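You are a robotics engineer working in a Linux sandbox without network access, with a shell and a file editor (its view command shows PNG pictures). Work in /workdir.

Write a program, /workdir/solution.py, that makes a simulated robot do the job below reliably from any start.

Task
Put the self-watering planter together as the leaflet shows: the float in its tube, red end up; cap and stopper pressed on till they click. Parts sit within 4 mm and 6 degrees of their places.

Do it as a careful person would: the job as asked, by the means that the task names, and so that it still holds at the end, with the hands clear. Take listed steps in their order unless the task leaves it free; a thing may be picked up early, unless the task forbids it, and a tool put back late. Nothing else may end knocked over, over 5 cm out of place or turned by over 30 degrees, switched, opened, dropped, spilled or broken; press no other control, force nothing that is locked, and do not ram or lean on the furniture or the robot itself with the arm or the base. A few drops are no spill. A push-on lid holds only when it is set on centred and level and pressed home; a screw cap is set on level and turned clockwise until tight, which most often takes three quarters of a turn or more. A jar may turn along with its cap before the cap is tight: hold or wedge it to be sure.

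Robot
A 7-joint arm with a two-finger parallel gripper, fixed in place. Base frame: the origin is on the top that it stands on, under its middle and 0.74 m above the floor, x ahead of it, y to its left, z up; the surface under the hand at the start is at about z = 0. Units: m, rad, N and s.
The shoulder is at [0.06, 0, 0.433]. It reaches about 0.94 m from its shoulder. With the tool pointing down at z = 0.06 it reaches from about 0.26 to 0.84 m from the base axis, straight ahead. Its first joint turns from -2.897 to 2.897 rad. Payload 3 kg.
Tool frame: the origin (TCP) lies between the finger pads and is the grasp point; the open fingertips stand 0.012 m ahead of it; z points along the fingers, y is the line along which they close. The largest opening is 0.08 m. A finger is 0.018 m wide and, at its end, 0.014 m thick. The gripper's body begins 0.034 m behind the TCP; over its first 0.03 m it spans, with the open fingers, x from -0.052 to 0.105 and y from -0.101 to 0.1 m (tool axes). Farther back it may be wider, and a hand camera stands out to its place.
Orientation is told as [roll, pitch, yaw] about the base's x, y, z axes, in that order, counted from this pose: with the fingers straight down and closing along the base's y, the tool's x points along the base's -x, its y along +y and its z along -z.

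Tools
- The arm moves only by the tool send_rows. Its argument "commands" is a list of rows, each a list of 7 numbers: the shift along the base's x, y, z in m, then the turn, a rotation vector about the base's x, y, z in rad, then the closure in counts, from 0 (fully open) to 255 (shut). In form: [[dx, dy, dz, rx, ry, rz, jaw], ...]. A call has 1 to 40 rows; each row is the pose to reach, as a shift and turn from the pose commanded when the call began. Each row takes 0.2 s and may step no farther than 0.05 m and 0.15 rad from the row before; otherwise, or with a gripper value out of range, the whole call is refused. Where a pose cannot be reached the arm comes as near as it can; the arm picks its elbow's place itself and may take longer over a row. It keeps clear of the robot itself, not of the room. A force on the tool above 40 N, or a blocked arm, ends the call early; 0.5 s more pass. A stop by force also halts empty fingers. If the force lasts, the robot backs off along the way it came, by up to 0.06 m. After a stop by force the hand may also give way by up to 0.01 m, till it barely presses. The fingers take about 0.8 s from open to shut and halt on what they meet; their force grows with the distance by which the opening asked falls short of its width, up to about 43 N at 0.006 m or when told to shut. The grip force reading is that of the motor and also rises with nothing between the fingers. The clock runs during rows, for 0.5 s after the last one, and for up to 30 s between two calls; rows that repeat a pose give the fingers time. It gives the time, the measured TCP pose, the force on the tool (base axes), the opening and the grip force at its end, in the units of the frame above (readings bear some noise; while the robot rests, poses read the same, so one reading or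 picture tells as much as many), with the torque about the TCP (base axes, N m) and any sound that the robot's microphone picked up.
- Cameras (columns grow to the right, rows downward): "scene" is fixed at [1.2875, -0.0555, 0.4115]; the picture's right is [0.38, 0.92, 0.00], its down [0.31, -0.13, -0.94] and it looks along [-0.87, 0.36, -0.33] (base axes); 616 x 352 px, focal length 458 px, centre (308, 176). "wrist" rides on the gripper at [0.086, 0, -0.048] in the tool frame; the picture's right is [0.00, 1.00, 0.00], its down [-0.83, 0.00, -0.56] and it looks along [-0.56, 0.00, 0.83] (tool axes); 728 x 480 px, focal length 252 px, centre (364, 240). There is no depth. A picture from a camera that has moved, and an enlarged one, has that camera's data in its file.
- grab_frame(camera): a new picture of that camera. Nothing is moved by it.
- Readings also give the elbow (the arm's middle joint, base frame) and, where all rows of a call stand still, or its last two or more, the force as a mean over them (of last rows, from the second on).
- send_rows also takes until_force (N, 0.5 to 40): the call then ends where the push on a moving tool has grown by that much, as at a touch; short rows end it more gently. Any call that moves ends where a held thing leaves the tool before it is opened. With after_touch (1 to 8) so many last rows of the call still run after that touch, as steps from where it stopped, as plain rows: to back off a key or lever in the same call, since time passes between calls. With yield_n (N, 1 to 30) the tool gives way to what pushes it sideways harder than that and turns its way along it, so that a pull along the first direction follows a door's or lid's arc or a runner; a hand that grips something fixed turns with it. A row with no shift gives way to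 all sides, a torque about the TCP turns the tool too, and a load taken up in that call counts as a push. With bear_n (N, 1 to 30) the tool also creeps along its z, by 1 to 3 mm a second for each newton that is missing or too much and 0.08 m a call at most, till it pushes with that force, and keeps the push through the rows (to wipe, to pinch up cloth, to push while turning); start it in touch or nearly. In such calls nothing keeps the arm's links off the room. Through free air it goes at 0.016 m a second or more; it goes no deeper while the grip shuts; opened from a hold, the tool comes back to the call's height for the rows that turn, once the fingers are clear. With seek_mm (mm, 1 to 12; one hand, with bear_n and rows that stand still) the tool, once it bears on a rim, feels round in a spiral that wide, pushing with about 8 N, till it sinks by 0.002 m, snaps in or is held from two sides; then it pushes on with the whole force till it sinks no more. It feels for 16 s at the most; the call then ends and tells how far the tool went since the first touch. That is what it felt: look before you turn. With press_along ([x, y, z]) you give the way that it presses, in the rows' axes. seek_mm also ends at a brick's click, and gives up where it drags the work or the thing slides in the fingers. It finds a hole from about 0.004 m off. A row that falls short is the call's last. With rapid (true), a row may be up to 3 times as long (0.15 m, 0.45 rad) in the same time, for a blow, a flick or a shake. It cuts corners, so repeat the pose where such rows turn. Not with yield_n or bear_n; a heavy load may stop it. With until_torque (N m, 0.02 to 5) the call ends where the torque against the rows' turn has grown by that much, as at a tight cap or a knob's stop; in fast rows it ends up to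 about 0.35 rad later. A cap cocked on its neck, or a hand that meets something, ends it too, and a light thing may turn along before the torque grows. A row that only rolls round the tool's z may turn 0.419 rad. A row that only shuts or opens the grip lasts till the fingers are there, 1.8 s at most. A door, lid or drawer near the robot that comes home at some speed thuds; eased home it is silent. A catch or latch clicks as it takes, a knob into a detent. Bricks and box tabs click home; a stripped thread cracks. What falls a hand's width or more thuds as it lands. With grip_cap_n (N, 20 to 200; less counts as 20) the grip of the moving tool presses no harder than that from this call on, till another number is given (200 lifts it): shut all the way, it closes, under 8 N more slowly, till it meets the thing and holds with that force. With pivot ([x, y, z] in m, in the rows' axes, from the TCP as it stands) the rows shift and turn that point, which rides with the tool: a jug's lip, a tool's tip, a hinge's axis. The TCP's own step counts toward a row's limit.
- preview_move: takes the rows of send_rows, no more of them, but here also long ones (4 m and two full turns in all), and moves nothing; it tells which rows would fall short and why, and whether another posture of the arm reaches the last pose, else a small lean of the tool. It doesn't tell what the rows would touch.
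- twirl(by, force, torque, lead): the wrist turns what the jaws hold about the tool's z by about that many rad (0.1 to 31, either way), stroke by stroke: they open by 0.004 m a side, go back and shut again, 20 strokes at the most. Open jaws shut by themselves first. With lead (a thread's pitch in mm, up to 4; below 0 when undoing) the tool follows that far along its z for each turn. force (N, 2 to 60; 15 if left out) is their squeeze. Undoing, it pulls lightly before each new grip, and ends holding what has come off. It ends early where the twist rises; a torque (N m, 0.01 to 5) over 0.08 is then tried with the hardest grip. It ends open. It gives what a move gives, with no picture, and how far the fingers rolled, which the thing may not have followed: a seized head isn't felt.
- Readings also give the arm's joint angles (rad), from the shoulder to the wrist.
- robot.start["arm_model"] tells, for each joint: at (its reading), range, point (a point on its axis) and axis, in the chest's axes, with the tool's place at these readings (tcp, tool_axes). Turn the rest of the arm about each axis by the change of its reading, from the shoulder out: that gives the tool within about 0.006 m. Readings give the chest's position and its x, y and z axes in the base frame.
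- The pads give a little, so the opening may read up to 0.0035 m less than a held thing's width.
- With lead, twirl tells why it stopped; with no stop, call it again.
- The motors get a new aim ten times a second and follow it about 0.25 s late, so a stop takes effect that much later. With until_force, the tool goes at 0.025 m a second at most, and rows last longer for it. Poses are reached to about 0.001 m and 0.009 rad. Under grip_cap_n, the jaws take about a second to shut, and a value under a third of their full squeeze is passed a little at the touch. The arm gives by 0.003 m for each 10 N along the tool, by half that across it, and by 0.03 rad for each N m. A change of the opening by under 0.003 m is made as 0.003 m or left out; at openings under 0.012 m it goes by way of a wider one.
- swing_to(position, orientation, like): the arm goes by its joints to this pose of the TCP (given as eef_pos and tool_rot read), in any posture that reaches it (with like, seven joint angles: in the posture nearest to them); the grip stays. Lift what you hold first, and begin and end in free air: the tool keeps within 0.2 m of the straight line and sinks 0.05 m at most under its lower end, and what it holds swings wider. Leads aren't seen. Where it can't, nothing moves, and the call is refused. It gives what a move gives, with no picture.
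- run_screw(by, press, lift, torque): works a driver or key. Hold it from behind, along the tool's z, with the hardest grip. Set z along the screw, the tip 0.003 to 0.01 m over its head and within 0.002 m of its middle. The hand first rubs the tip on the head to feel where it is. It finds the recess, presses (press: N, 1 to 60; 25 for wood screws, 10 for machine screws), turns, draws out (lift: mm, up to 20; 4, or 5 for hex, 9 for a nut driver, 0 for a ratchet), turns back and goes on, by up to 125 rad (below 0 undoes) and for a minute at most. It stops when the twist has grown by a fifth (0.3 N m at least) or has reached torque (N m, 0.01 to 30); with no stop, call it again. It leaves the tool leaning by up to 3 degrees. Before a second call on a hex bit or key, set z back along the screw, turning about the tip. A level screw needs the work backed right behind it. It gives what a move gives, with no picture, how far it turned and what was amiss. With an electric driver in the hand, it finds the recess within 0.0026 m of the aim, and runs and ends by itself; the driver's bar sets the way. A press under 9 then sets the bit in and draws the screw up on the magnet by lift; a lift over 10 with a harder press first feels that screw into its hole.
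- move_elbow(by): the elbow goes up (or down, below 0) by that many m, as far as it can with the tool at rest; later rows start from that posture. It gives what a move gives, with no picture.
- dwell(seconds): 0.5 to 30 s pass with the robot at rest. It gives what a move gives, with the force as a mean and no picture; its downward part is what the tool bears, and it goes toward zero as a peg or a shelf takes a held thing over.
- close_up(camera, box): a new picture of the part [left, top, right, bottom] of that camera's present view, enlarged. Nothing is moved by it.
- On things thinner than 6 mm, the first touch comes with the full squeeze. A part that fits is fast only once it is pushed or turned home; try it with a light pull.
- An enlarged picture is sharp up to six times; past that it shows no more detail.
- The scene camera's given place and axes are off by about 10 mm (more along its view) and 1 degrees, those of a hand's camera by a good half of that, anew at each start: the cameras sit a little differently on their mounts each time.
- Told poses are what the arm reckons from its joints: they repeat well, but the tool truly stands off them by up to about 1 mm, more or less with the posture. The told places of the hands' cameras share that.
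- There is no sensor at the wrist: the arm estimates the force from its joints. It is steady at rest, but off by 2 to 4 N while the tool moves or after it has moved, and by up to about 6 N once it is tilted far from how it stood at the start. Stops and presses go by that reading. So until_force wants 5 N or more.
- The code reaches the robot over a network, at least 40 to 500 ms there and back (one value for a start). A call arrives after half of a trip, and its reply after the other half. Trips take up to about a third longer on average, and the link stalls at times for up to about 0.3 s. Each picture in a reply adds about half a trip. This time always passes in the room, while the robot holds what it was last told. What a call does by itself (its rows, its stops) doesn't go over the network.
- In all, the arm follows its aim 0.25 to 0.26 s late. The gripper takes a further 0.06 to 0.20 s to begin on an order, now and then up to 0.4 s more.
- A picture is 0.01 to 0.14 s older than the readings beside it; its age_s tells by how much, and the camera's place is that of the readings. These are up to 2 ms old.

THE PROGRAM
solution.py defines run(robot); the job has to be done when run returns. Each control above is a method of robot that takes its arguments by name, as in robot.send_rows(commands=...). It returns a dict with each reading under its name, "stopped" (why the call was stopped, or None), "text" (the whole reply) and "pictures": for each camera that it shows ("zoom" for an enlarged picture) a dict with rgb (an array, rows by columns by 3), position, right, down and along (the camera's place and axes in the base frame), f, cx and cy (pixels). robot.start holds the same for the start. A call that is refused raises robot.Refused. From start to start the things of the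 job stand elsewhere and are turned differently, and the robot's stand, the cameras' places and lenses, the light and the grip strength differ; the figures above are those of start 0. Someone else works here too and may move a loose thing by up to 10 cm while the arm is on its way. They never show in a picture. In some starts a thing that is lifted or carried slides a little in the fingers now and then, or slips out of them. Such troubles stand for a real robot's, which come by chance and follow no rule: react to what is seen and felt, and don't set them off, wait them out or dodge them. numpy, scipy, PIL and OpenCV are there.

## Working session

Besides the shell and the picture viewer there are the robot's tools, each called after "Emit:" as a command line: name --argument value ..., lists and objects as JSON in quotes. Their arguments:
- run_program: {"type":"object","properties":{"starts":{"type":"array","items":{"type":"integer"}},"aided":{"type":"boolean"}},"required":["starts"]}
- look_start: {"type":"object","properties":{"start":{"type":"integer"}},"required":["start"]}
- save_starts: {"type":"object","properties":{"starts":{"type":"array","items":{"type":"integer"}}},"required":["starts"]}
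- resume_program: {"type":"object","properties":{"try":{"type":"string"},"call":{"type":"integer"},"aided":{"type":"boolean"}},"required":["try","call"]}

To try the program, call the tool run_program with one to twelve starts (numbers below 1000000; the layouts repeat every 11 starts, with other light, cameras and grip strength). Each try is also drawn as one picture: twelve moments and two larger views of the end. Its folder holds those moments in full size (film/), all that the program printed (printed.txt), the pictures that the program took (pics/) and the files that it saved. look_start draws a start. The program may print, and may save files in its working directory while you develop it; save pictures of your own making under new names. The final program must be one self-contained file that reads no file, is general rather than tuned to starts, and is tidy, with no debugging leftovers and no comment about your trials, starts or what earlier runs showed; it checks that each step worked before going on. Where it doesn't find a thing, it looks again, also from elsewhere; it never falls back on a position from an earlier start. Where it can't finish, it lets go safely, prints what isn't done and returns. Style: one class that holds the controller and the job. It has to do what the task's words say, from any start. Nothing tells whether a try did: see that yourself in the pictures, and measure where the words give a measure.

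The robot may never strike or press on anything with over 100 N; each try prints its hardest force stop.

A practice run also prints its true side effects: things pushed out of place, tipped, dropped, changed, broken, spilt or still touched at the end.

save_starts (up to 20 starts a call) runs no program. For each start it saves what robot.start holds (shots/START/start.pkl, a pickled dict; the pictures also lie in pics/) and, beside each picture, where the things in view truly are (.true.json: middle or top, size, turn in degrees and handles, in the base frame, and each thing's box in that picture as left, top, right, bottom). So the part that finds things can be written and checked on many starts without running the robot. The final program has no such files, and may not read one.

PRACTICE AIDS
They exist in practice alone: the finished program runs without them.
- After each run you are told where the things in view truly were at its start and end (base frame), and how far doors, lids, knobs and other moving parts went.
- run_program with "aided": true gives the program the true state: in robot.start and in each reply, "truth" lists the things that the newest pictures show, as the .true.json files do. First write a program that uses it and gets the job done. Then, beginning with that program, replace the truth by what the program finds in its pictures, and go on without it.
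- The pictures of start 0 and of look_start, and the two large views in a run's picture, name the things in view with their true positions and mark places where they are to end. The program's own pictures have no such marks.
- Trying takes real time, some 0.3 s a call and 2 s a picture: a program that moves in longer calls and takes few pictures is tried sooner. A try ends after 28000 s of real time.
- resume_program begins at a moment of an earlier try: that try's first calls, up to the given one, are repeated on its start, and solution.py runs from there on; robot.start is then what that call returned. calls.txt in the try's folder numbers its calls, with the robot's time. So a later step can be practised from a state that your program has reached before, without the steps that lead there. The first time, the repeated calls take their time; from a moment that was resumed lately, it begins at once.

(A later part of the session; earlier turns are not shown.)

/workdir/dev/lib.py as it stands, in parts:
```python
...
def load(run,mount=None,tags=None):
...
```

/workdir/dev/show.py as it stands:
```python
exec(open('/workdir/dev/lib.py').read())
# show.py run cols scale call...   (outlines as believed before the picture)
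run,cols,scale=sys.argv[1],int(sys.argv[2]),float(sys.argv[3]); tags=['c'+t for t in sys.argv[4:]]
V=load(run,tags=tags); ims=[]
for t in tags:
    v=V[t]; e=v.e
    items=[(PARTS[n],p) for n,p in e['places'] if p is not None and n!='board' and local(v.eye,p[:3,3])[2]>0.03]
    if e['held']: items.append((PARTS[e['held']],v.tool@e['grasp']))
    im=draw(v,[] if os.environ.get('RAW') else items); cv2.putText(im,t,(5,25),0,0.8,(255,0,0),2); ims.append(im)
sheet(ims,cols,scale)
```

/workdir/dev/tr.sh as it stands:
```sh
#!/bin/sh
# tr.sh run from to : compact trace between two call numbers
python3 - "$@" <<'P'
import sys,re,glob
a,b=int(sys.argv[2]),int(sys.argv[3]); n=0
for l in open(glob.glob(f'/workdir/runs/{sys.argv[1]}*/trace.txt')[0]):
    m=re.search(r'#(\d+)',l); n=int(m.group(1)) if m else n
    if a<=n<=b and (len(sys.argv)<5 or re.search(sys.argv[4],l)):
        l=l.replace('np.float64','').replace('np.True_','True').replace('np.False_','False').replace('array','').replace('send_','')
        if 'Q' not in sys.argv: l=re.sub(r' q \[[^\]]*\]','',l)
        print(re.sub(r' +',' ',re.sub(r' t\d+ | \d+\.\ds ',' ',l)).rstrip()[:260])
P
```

```bash
cd /workdir; dev/tr.sh 033_start30 25 80 "gap" Q | cut -c1-210; echo; dev/tr.sh 033_start28 36 62 "." Q | grep -v "off \[" | cut -c1-250; echo;  dev/tr.sh 033_start32 166 182 "." Q | grep -v "off \[" | cut -c1-250
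```

```text
 #26 [-0.014 0.395 0.243] [-2.1 0.4 0. ] gap 0.0801 F [0.8, 0.9, 1.0] q [ 1.2 -0.1 0.5 2.8 -1.1 0.2 -1.4]
 #32 [-0.014 0.395 0.243] [-2.1 0.4 0. ] gap 0.0801 F [0.8, 0.9, 0.9] q [ 1.2 -0.1 0.5 2.8 -1.1 0.2 -1.4]
 #33 [-0.22 0.316 0.092] [-1.84 -0.36 -0.48] gap 0.0801 F [-0.4, 0.0, 1.1] q [ 1. 1. 0.8 2.5 -1.1 0.1 -1.7]
 #35 [-0.219 0.315 0.094] [-1.84 -0.36 -0.48] gap 0.0801 F [-0.1, 0.2, 0.7] q [ 1. 1. 0.8 2.5 -1.1 0.1 -1.7]
 #36 [-0.218 0.315 0.038] [-1.84 -0.36 -0.48] gap 0.0801 F [1.4, -0.8, 2.4] q [ 1.1 1.1 0.6 2.4 -1.2 -0. -1.7] 7
 #37 [-0.219 0.302 0.04 ] [-1.85 -0.36 -0.47] gap 0.0792 F [-1.9, 0.3, 7.3] q [ 1.2 1. 0.5 2.4 -1.2 -0.1 -1.6] 10 row 5: touch
 #38 [-0.219 0.302 0.04 ] [-1.85 -0.36 -0.48] gap 0.0795 F [-2.2, -0.8, 6.9] q [ 1.2 1. 0.5 2.4 -1.2 -0.1 -1.6]
 #39 [-0.219 0.302 0.103] [-1.85 -0.36 -0.48] gap 0.0801 F [-0.3, 0.8, 0.2] q [ 1. 1. 0.8 2.5 -1.2 0. -1.6]
 #40 [-0.219 0.302 0.103] [-1.85 -0.36 -0.48] gap 0.0801 F [-0.3, 0.8, 0.2] q [ 1. 1. 0.8 2.5 -1.2 0. -1.6]
 #42 [-0.197 0.359 0.198] [-2.36 -0.4 -0. ] gap 0.0801 F [-0.1, -0.5, 1.1] q [ 0.7 0.8 1.2 2.5 -0.7 0.7 -1.4]
 #45 [-0.197 0.359 0.198] [-2.36 -0.4 -0. ] gap 0.0801 F [-0.1, -0.5, 1.1] q [ 0.7 0.8 1.2 2.5 -0.7 0.7 -1.4]
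 #46 [-0.216 0.313 0.089] [-1.96 -0.24 -0.36] gap 0.0801 F [-0.7, -0.1, 1.1] q [ 1.4 0.8 0.4 2.4 -1.5 -0.2 -1.1]
 #48 [-0.215 0.315 0.088] [-1.96 -0.24 -0.36] gap 0.0801 F [-0.5, 0.4, 1.0] q [ 1.4 0.8 0.4 2.4 -1.5 -0.2 -1.1]
 #49 [-0.215 0.315 0.033] [-1.96 -0.24 -0.35] gap 0.0798 F [-0.9, -0.1, 1.6] q [ 1.3 1. 0.5 2.3 -1.9 0. -0.8] 7
 #50 [-0.193 0.291 0.033] [-1.72 -0.22 -0.36] gap 0.0798 F [0.6, 0.2, 4.4] q [ 1.6 0.9 0.2 2.3 -1.8 -0.3 -1. ] 10 row 18: touch
 #51 [-0.194 0.292 0.033] [-1.72 -0.23 -0.36] gap 0.0798 F [0.3, 0.1, 5.1] q [ 1.6 0.9 0.2 2.3 -1.8 -0.3 -1. ]
 #52 [-0.194 0.292 0.097] [-1.72 -0.23 -0.37] gap 0.0801 F [0.1, 1.5, -1.5] q [ 1.8 0.7 0. 2.3 -1.9 -0.4 -0.7]
 #53 [-0.194 0.292 0.097] [-1.72 -0.23 -0.37] gap 0.0801 F [0.0, 1.5, -1.6] q [ 1.8 0.7 0. 2.3 -1.9 -0.4 -0.7]
 #73 [-0.181 0.308 0.229] [-1.57 -0.12 -0.28] gap 0.0801 F [-1.1, -0.4, 0.7] q [ 1.6 0.4 0.4 2.2 -2.9 -0.6 0.2]
 #78 [-0.207 0.336 0.198] [-3.14 -0.4 0. ] gap 0.0801 F [0.1, 0.3, 1.4] q [ 1.8 0.4 0.2 2.3 -2.3 -0.4 1.2]

 #36 [0.012 0.277 0.02 ] [-1.81 0. -0. ] gap 0.0296 F [-0.7, 0.2, 0.3] q [ 1.4 0.7 0.1 2.5 -2.4 0.1 -0.6]
 #37 [0.011 0.306 0.118] [-1.81 -0. 0. ] gap 0.0296 F [-1.3, -0.9, -1.9] q [ 2. 0.5 -0.5 2.5 -2.3 -0.3 -0.6]
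pick #37 (True, 'deck', '')
 #39 [0.306 0.3 0.115] [-2.29 0. -0. ] gap 0.0296 F [0.1, 1.0, 0.0] q [ 1.3 0.7 -0.6 2.2 -2.2 -0.5 -0.9]
sight_load #40 ('deck@[0.305 0.3 0.108] err[ 0.2 -0.1 -0. ] dyaw-0.2 tilt0.8/0', (0.71))
sight_planter #40 (True, 'trough@[0.304 0.3 0.035] err[-0.6 -0.2 -0. ] dyaw-0.0 tilt0.0/0')
 #41 [0.304 0.3 0.093] [-2.29 0.01 -0. ] gap 0.0296 F [-1.3, -0.1, 0.0] q [ 1.3 0.7 -0.6 2.2 -2.2 -0.4 -0.9] 15
 #42 [0.304 0.3 0.078] [-2.29 0.02 0. ] gap 0.0296 F [-1.3, 1.3, -1.2] q [ 1.2 0.7 -0.5 2.2 -2.2 -0.4 -1. ] 6 row 9: touch
lower #42 (True, 'deck', ([-0.2, -0.1, 0.4]), 0, ([4. , 0.02, 0. ]))
 #43 [0.305 0.3 0.078] [-2.28 0.02 0. ] gap 0.0376 F [-1.2, -1.3, -0.3] q [ 1.2 0.7 -0.5 2.2 -2.2 -0.4 -1. ]
 #44 [0.304 0.3 0.143] [-2.28 0.02 0.01] gap 0.0376 F [-0.8, -0.6, -2.1] q [ 1.4 0.6 -0.7 2.3 -2.3 -0.5 -0.8]
insert #44 (True, 'deck')
inspect #45 (True, 'deck@[0.304 0.299 0.071] err[-0.1 0.2 0.8] dyaw-0.2 tilt0.0/0', ([-0.4, -0.7, 0.8]))
STEP #45 stopper
 #46 preview 11 rows: row 2, 3, 4, 5, 6, 7, 8, 9 (row 2: joint 5, 6 at its end (1 is at the shoulder); short by 0.124 m and 0.541 rad; another posture o
 #47 preview 9 rows: row 2, 3, 4, 5, 6, 7 (row 2: joint 5, 6 at its end (1 is at the shoulder); short by 0.327 m and 1.344 rad; another posture of the
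 #48 preview 15 rows: row 3, 4, 5, 6, 7, 8, 9, 10, 11, 12 (row 3: joint 5, 6 at its end (1 is at the shoulder); short by 0.073 m and 0.401 rad; another
 #49 preview 15 rows: row 3, 4, 5, 6, 7, 8, 9, 10, 11, 12 (row 3: joint 5, 6 at its end (1 is at the shoulder); short by 0.055 m and 0.297 rad; another
 #50 preview 12 rows: row 2, 3, 4, 5, 6, 7, 8, 9 (row 2: joint 5, 6 at its end (1 is at the shoulder); short by 0.075 m and 0.436 rad; another posture o
 #51 preview 9 rows: row 2, 3, 4, 5, 6, 7 (row 2: joint 5, 6 at its end (1 is at the shoulder); short by 0.328 m and 1.833 rad; another posture of the
 #52 preview 16 rows: row 3, 4, 5, 6, 7, 8, 9, 10, 11, 12 (row 3: joint 5, 6 at its end (1 is at the shoulder); short by 0.046 m and 0.349 rad; another
 #53 preview 16 rows: row 3, 4, 5, 6, 7, 8, 9, 10, 11, 12, 13 (row 3: joint 5, 6 at its end (1 is at the shoulder); short by 0.01 m and 0.07 rad; anothe
 #54 preview 11 rows: row 2, 3, 4, 5, 6, 7, 8, 9 (row 2: joint 5, 6 at its end (1 is at the shoulder); short by 0.14 m and 0.506 rad; another posture of
 #55 preview 9 rows: row 2, 3, 4, 5, 6, 7 (row 2: joint 5, 6 at its end (1 is at the shoulder); short by 0.355 m and 1.222 rad; another posture of the
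 #56 preview 15 rows: row 3, 4, 5, 6, 7, 8, 9, 10, 11, 12 (row 3: joint 5, 6 at its end (1 is at the shoulder); short by 0.09 m and 0.419 rad; another p
 #57 preview 15 rows: row 3, 4, 5, 6, 7, 8, 9, 10, 11, 12 (row 3: joint 5, 6 at its end (1 is at the shoulder); short by 0.056 m and 0.244 rad; another
 #58 preview 11 rows: row 2, 3, 4, 5, 6, 7, 8, 9 (row 2: joint 5, 6 at its end (1 is at the shoulder); short by 0.144 m and 0.628 rad; another posture o
 #59 preview 9 rows: row 2, 3, 4, 5, 6, 7 (row 2: joint 5, 6 at its end (1 is at the shoulder); short by 0.352 m and 1.449 rad; another posture of the
 #60 preview 15 rows: row 3, 4, 5, 6, 7, 8, 9, 10, 11 (row 3: joint 5, 6 at its end (1 is at the shoulder); short by 0.099 m and 0.559 rad; another post
 #61 preview 15 rows: row 3, 4, 5, 6, 7, 8, 9, 10, 11, 12 (row 3: joint 5, 6 at its end (1 is at the shoulder); short by 0.055 m and 0.297 rad; another
 #62 preview 12 rows: row 2, 3, 4, 5, 6, 7, 8, 9 (row 2: joint 5, 6 at its end (1 is at the shoulder); short by 0.082 m and 0.419 rad; another posture o

inspect #166 (True, 'seedling@[0.485 0.259 0.08 ] err[-0.5 0. 0.7] dyaw0.7 tilt0.0/0', ([ 0.1, 0.3, -0.1]))
STEP #166 seedling
plan #167 ('seedling', (([0.835, 0.316, 0.065, 3.136, 0.8 , 0. ]), (0.055), ([-0.717, 0.004, 0.697]), (4.4)))
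 #168 [0.484 0.259 0.158] [-1. -0.01 0. ] gap 0.0542 F [-0.9, 1.5, -1.6] q [ 0.7 0.4 -0.2 2.4 0.1 0.4 1.4]
 #169 [0.654 0.301 0.158] [ 1.3 0.44 -0. ] gap 0.0542 F [-0.3, 2.0, -2.5] q [ 0.4 0.9 0.1 1.4 -0.4 1.2 -0.5]
 #170 [0.795 0.317 0.103] [3.13 0.8 0. ] gap 0.0542 F [2.1, 3.8, 0.0] q [ 0.4 1.2 -0.1 1.2 -1.5 0.2 -1.3]
refresh #171 (True, 'seedling@[0.836 0.316 0.056] err[-1.6 1.4 0.2] dyaw0.1 tilt0.0/0')
 #172 [0.795 0.316 0.103] [-3.14 0.8 0. ] gap 0.0542 F [0.3, 1.2, -0.7] q [ 0.4 1.2 -0.1 1.2 -1.5 0.2 -1.3]
 #173 [0.834 0.316 0.064] [-3.14 0.8 0. ] gap 0.0542 F [1.0, 0.8, 2.1] q [ 0.3 1.4 0. 0.9 -1.3 0.3 -1.6] 7
between_fingers #174 (True, 'seedling@[0.836 0.316 0.056] err[-1.6 1.4 0.2] dyaw0.1 tilt0.0/0')
 #175 [0.834 0.316 0.064] [-3.14 0.8 0. ] gap 0.0347 F [1.0, 0.8, 2.1] q [ 0.3 1.4 0. 0.9 -1.3 0.3 -1.6]
 #176 [0.834 0.316 0.099] [ 3.13 0.8 -0.01] gap 0.0347 F [0.7, 1.9, 1.1] q [ 0.3 1.3 0. 1. -1.3 0.3 -1.6]
pick #176 (True, 'seedling', '')
 #178 [0.812 0.317 0.2 ] [ 3.13 0.8 -0.01] gap 0.0 F [-0.1, 0.4, -1.7] q [ 0.4 1. 0. 1.3 -1.3 0.3 -1.6] row 9: the held thing left the tool
insert #178 (False, 'seedling')
 #180 [0.368 0.279 0.242] [2.88 0.4 0. ] gap 0.0 F [0.8, 0.0, -0.6] q [ 0.5 -0. 0.2 2.7 -1. 0.4 -1.2]
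find_planter #181 (True, 'trough@[0.426 0.264 0.035] err[-2.2 1.4 0. ] dyaw0.9 tilt0.0/0')
 #182 [0.368 0.279 0.242] [2.88 0.4 0. ] gap 0.0797 F [0.8, -0.1, -0.7] q [ 0.5 -0. 0.2 2.7 -1. 0.4 -1.2]
```

View /workdir/runs/033_start32/film.png

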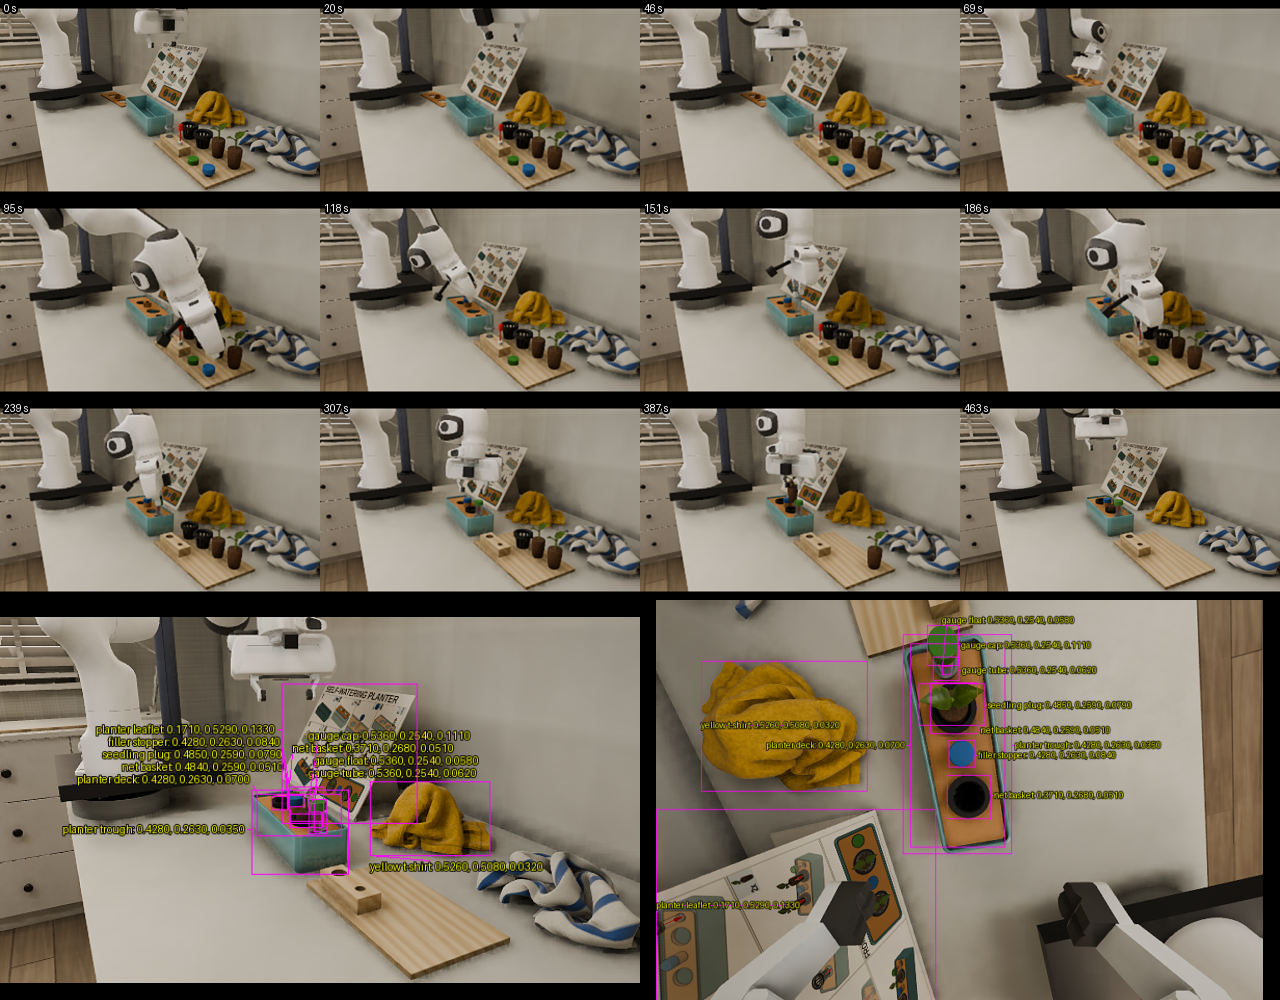

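```bash
cd /workdir; for r in 026 027 028; do echo $r; dev/tr.sh ${r}_start8 20 75 "plan_tow|drag|^find| 10 | 10$|STEP" Q | cut -c1-220; done; grep -h "left the tool" runs/0[0-3]*/trace.txt | cut -c1-160 | wc -l; python3 - <<'E'
import pickle
S=pickle.load(open('/workdir/shots/0/start.pkl','rb'))
import pprint; pprint.pprint(S['arm_model'],width=170,compact=True)
print({k:v for k,v in S.items() if k not in('arm_model','pictures','text')})
E
```

```text
026
027
STEP #27 deck
plan_tow #30 (([-0.222, 0.316, 0.033, 4.32 , -0.24 , -0.36 ]), 56, ([ 0.196, 0.391, 0.033, 4.56 , 0.36 , -0.36 ]), 0.108)
 #36 [-0.152 0.278 0.032] [-1.48 0. -0.36] gap 0.0799 F [-2.4, 1.4, -0.1] q [ 1.1 1. 0.6 2.4 -2.2 0.1 -1.1] 10
 #37 [-0.079 0.305 0.035] [-1.48 0.24 -0.35] gap 0.0799 F [-0.6, -0.2, -0.5] q [ 0.7 1. 0.7 2.5 -2.6 0.3 -1.1] 10 row 35: touch
find #61 (True, 'deck@[-0.087 0.212 0.012] err[ 0.2 -1.3 0. ] dyaw-0.1 tilt0.0/0')
plan_tow #63 (([-0.081, 0.32 , 0.038, 4.32 , 0.24 , -0.48 ]), 32, ([ 0.206, 0.381, 0.038, 4.56 , 0.24 , -0.48 ]), 0.108)
 #69 [0.082 0.309 0.039] [-1.72 0.24 -0.48] gap 0.0797 F [-3.4, 1.1, 3.7] q [ 0.2 1.1 0.6 2.4 -2.5 0. -1.6] 10
 #70 [0.183 0.353 0.039] [-1.72 0.24 -0.47] gap 0.0797 F [-1.7, -1.7, 6.3] q [ 0.4 1. 0.3 2.2 -2.4 -0.3 -1.6] 10
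 #71 [0.207 0.381 0.039] [-1.73 0.24 -0.48] gap 0.0797 F [-1.2, -1.7, 6.6] q [ 0.5 1. 0.3 2. -2.3 -0.4 -1.5] 10
028
11
{'at': [0.0548, -0.05341, -0.01536, 2.64574, -0.00105, 0.55013, 0.04294],
 'axis': [[0.0, 0.0, 1.0], [-0.0548, 0.9985, 0.0], [-0.0533, -0.0029, 0.9986], [-0.0395, 0.9992, 0.0008], [0.5216, 0.0213, -0.8529], [-0.0404, 0.9992, 0.0002],
          [-0.0009, 0.0002, -1.0]],
 'point': [[0.06, 0.0, 0.0], [0.06, 0.0, 0.0], [0.0432, -0.0009, 0.3156], [0.1255, 0.0023, 0.32], [0.3961, 0.0133, 0.0355], [0.3961, 0.0133, 0.0355],
           [0.4839, 0.0168, -0.0715]],
 'range': [[-2.86234, 2.86234], [-1.72788, 1.72788], [-2.86234, 2.86234], [0.10472, 3.03687], [-2.86234, 2.86234], [-0.57596, 3.12414], [-3.64774, 2.07694]],
 'slides': [False, False, False, False, False, False, False],
 'tcp': [0.4839, 0.0169, -0.1715],
 'tool_axes': [[-1.0, 0.0025, 0.0009], [0.0025, 1.0, 0.0002], [-0.0009, 0.0002, -1.0]]}
{'stopped': None, 'time': 0.0, 'eef_pos': [0.4839, 0.0168, 0.2615], 'tool_rot': [0.0, 0.0, -0.002], 'wrist_force': [0.0, 0.0, 0.0], 'torque': [0.0, 0.0, 0.0], 'finger_gap': 0.0801, 'grip_force': 0.0, 'joint angles': [0.054, -0.054, -0.016, 2.646, -0.002, 0.55, 0.044], 'elbow': [0.1251, 0.002, 0.7532], 'chest position': [-0.0002, -0.0, 0.4327], 'chest axes': [[1.0, 0.0, 0.0], [0.0, 1.0, 0.0], [0.0, 0.0, 1.0]]}Traceback (most recent call last):
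  File "<stdin>", line 3, in <module>
IndexError: list index out of range
```

```bash
cd /workdir; [ -d v ] && python3 dev/show.py 033_start30 2 1 34 43 47 79
```

```text
(no output)
```

View /workdir/v/a.png

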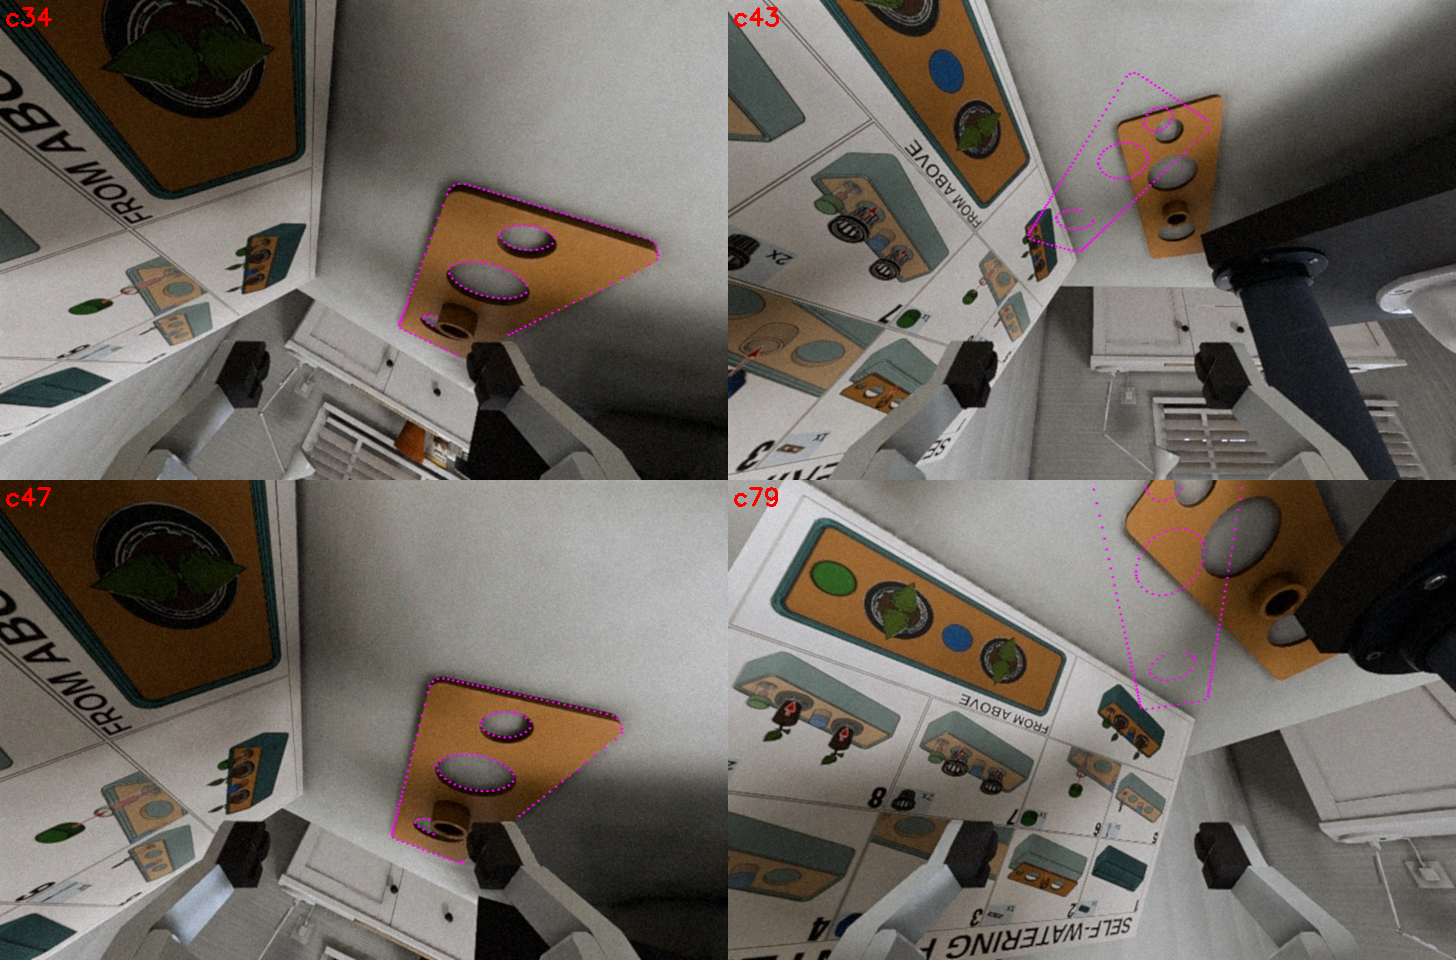

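```bash
cd /workdir; for f in runs/0[0-3]*/trace.txt; do if grep -q "left the tool" $f && ! grep -q DROP $f; then echo $f; grep -B6 -A40 "left the tool" $f | grep -E "left the tool|^pick|^find " | sed 's/ q \[[^]]*\]//; s/np.True_//' | cut -c1-170; fi; done
```

```text
runs/014_start0/trace.txt
pick #213 13.3s (True, 'basket')
   #215 t477 send_ [0.689 0.313 0.195] [ 0.66 -0.12  0.  ] gap 0.0 F [0.0, 0.4, -1.6]  thud row 6: the held thing left the tool 
runs/018_start6/trace.txt
pick #123 39.6s (True, 'basket', '')
   #125 t292 send_ [0.533 0.309 0.164] [ 0.79  0.12 -0.  ] gap 0.0 F [-0.6, -0.7, 0.5]   row 4: the held thing left the tool 
find #131 1.7s (True, 'basket@[0.547 0.311 0.032] err[-1.1  0.   0. ] tilt0.0/0')
pick #140 16.3s (True, 'basket', '')
pick #197 1.8s (True, 'seedling', '')
   #199 t450 send_ [0.735 0.31  0.205] [ 2.23  0.   -0.  ] gap 0.0 F [1.1, 0.8, -2.0]   row 7: the held thing left the tool 
find #205 1.4s (True, 'seedling@[0.694 0.157 0.02 ] err[-0.9 -0.3 -0.2] dyaw1.0 tilt84.0/84')
pick #214 2.7s (True, 'seedling', 'aside')
pick #230 2.6s (True, 'seedling', '')
   #232 t513 send_ [0.343 0.277 0.206] [ 2.29  0.   -0.  ] gap 0.0059 F [1.9, 0.9, -1.1]   row 22: the held thing left the tool 
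find #262 9.4s (True, 'seedling@[0.358 0.291 0.079] err[-2.8  0.9  0.3] dyaw0.4 tilt3.2/0')
runs/018_start9/trace.txt
pick #136 17.8s (True, 'basket', '')
   #138 t305 send_ [0.635 0.314 0.171] [ 0.65 -0.12  0.  ] gap 0.0 F [1.2, -0.6, -0.5]   row 5: the held thing left the tool 
find #144 1.5s (True, 'basket@[0.636 0.32  0.032] err[1.  0.2 0. ] tilt0.0/0')
pick #153 17.7s (True, 'basket', '')
runs/027_start8/trace.txt
pick #154 6.2s (True, 'tube', '')
   #156 t291 send_ [0.219 0.551 0.18 ] [ 2.1 -0.  -0. ] gap 0.0 F [-1.6, 0.1, -0.5]   row 4: the held thing left the tool 
find #192 11.4s (False, 'tube@[0.219 0.552 0.141] err[-63.2 165.8 126.1] tilt0.4/86')
pick #192 11.4s (False, 'tube', '')
runs/033_start26/trace.txt
pick #147 15.6s (True, 'basket', '')
   #149 t329 send_ [0.657 0.306 0.185] [ 0.7  -0.12 -0.  ] gap 0.0027 F [1.0, 1.1, -0.8]  thud row 9: the held thing left the tool 
find #162 4.9s (True, 'basket@[0.685 0.308 0.032] err[-0.6 -0.8  0. ] tilt0.0/0')
pick #171 21.1s (True, 'basket', '')
runs/033_start32/trace.txt
pick #176 4.9s (True, 'seedling', '')
   #178 t428 send_ [0.812 0.317 0.2  ] [ 3.13  0.8  -0.01] gap 0.0 F [-0.1, 0.4, -1.7]   row 9: the held thing left the tool 
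find #194 5.0s (True, 'seedling@[1.032 0.222 0.02 ] err[-0.5  1.4  0.2] dyaw0.1 tilt85.5/84')
pick #194 5.6s (False, 'seedling', '')
pick #194 3.1s (False, 'seedling', '')
pick #194 0.6s (False, 'seedling', '')
pick #194 2.4s (False, 'seedling', '')
```

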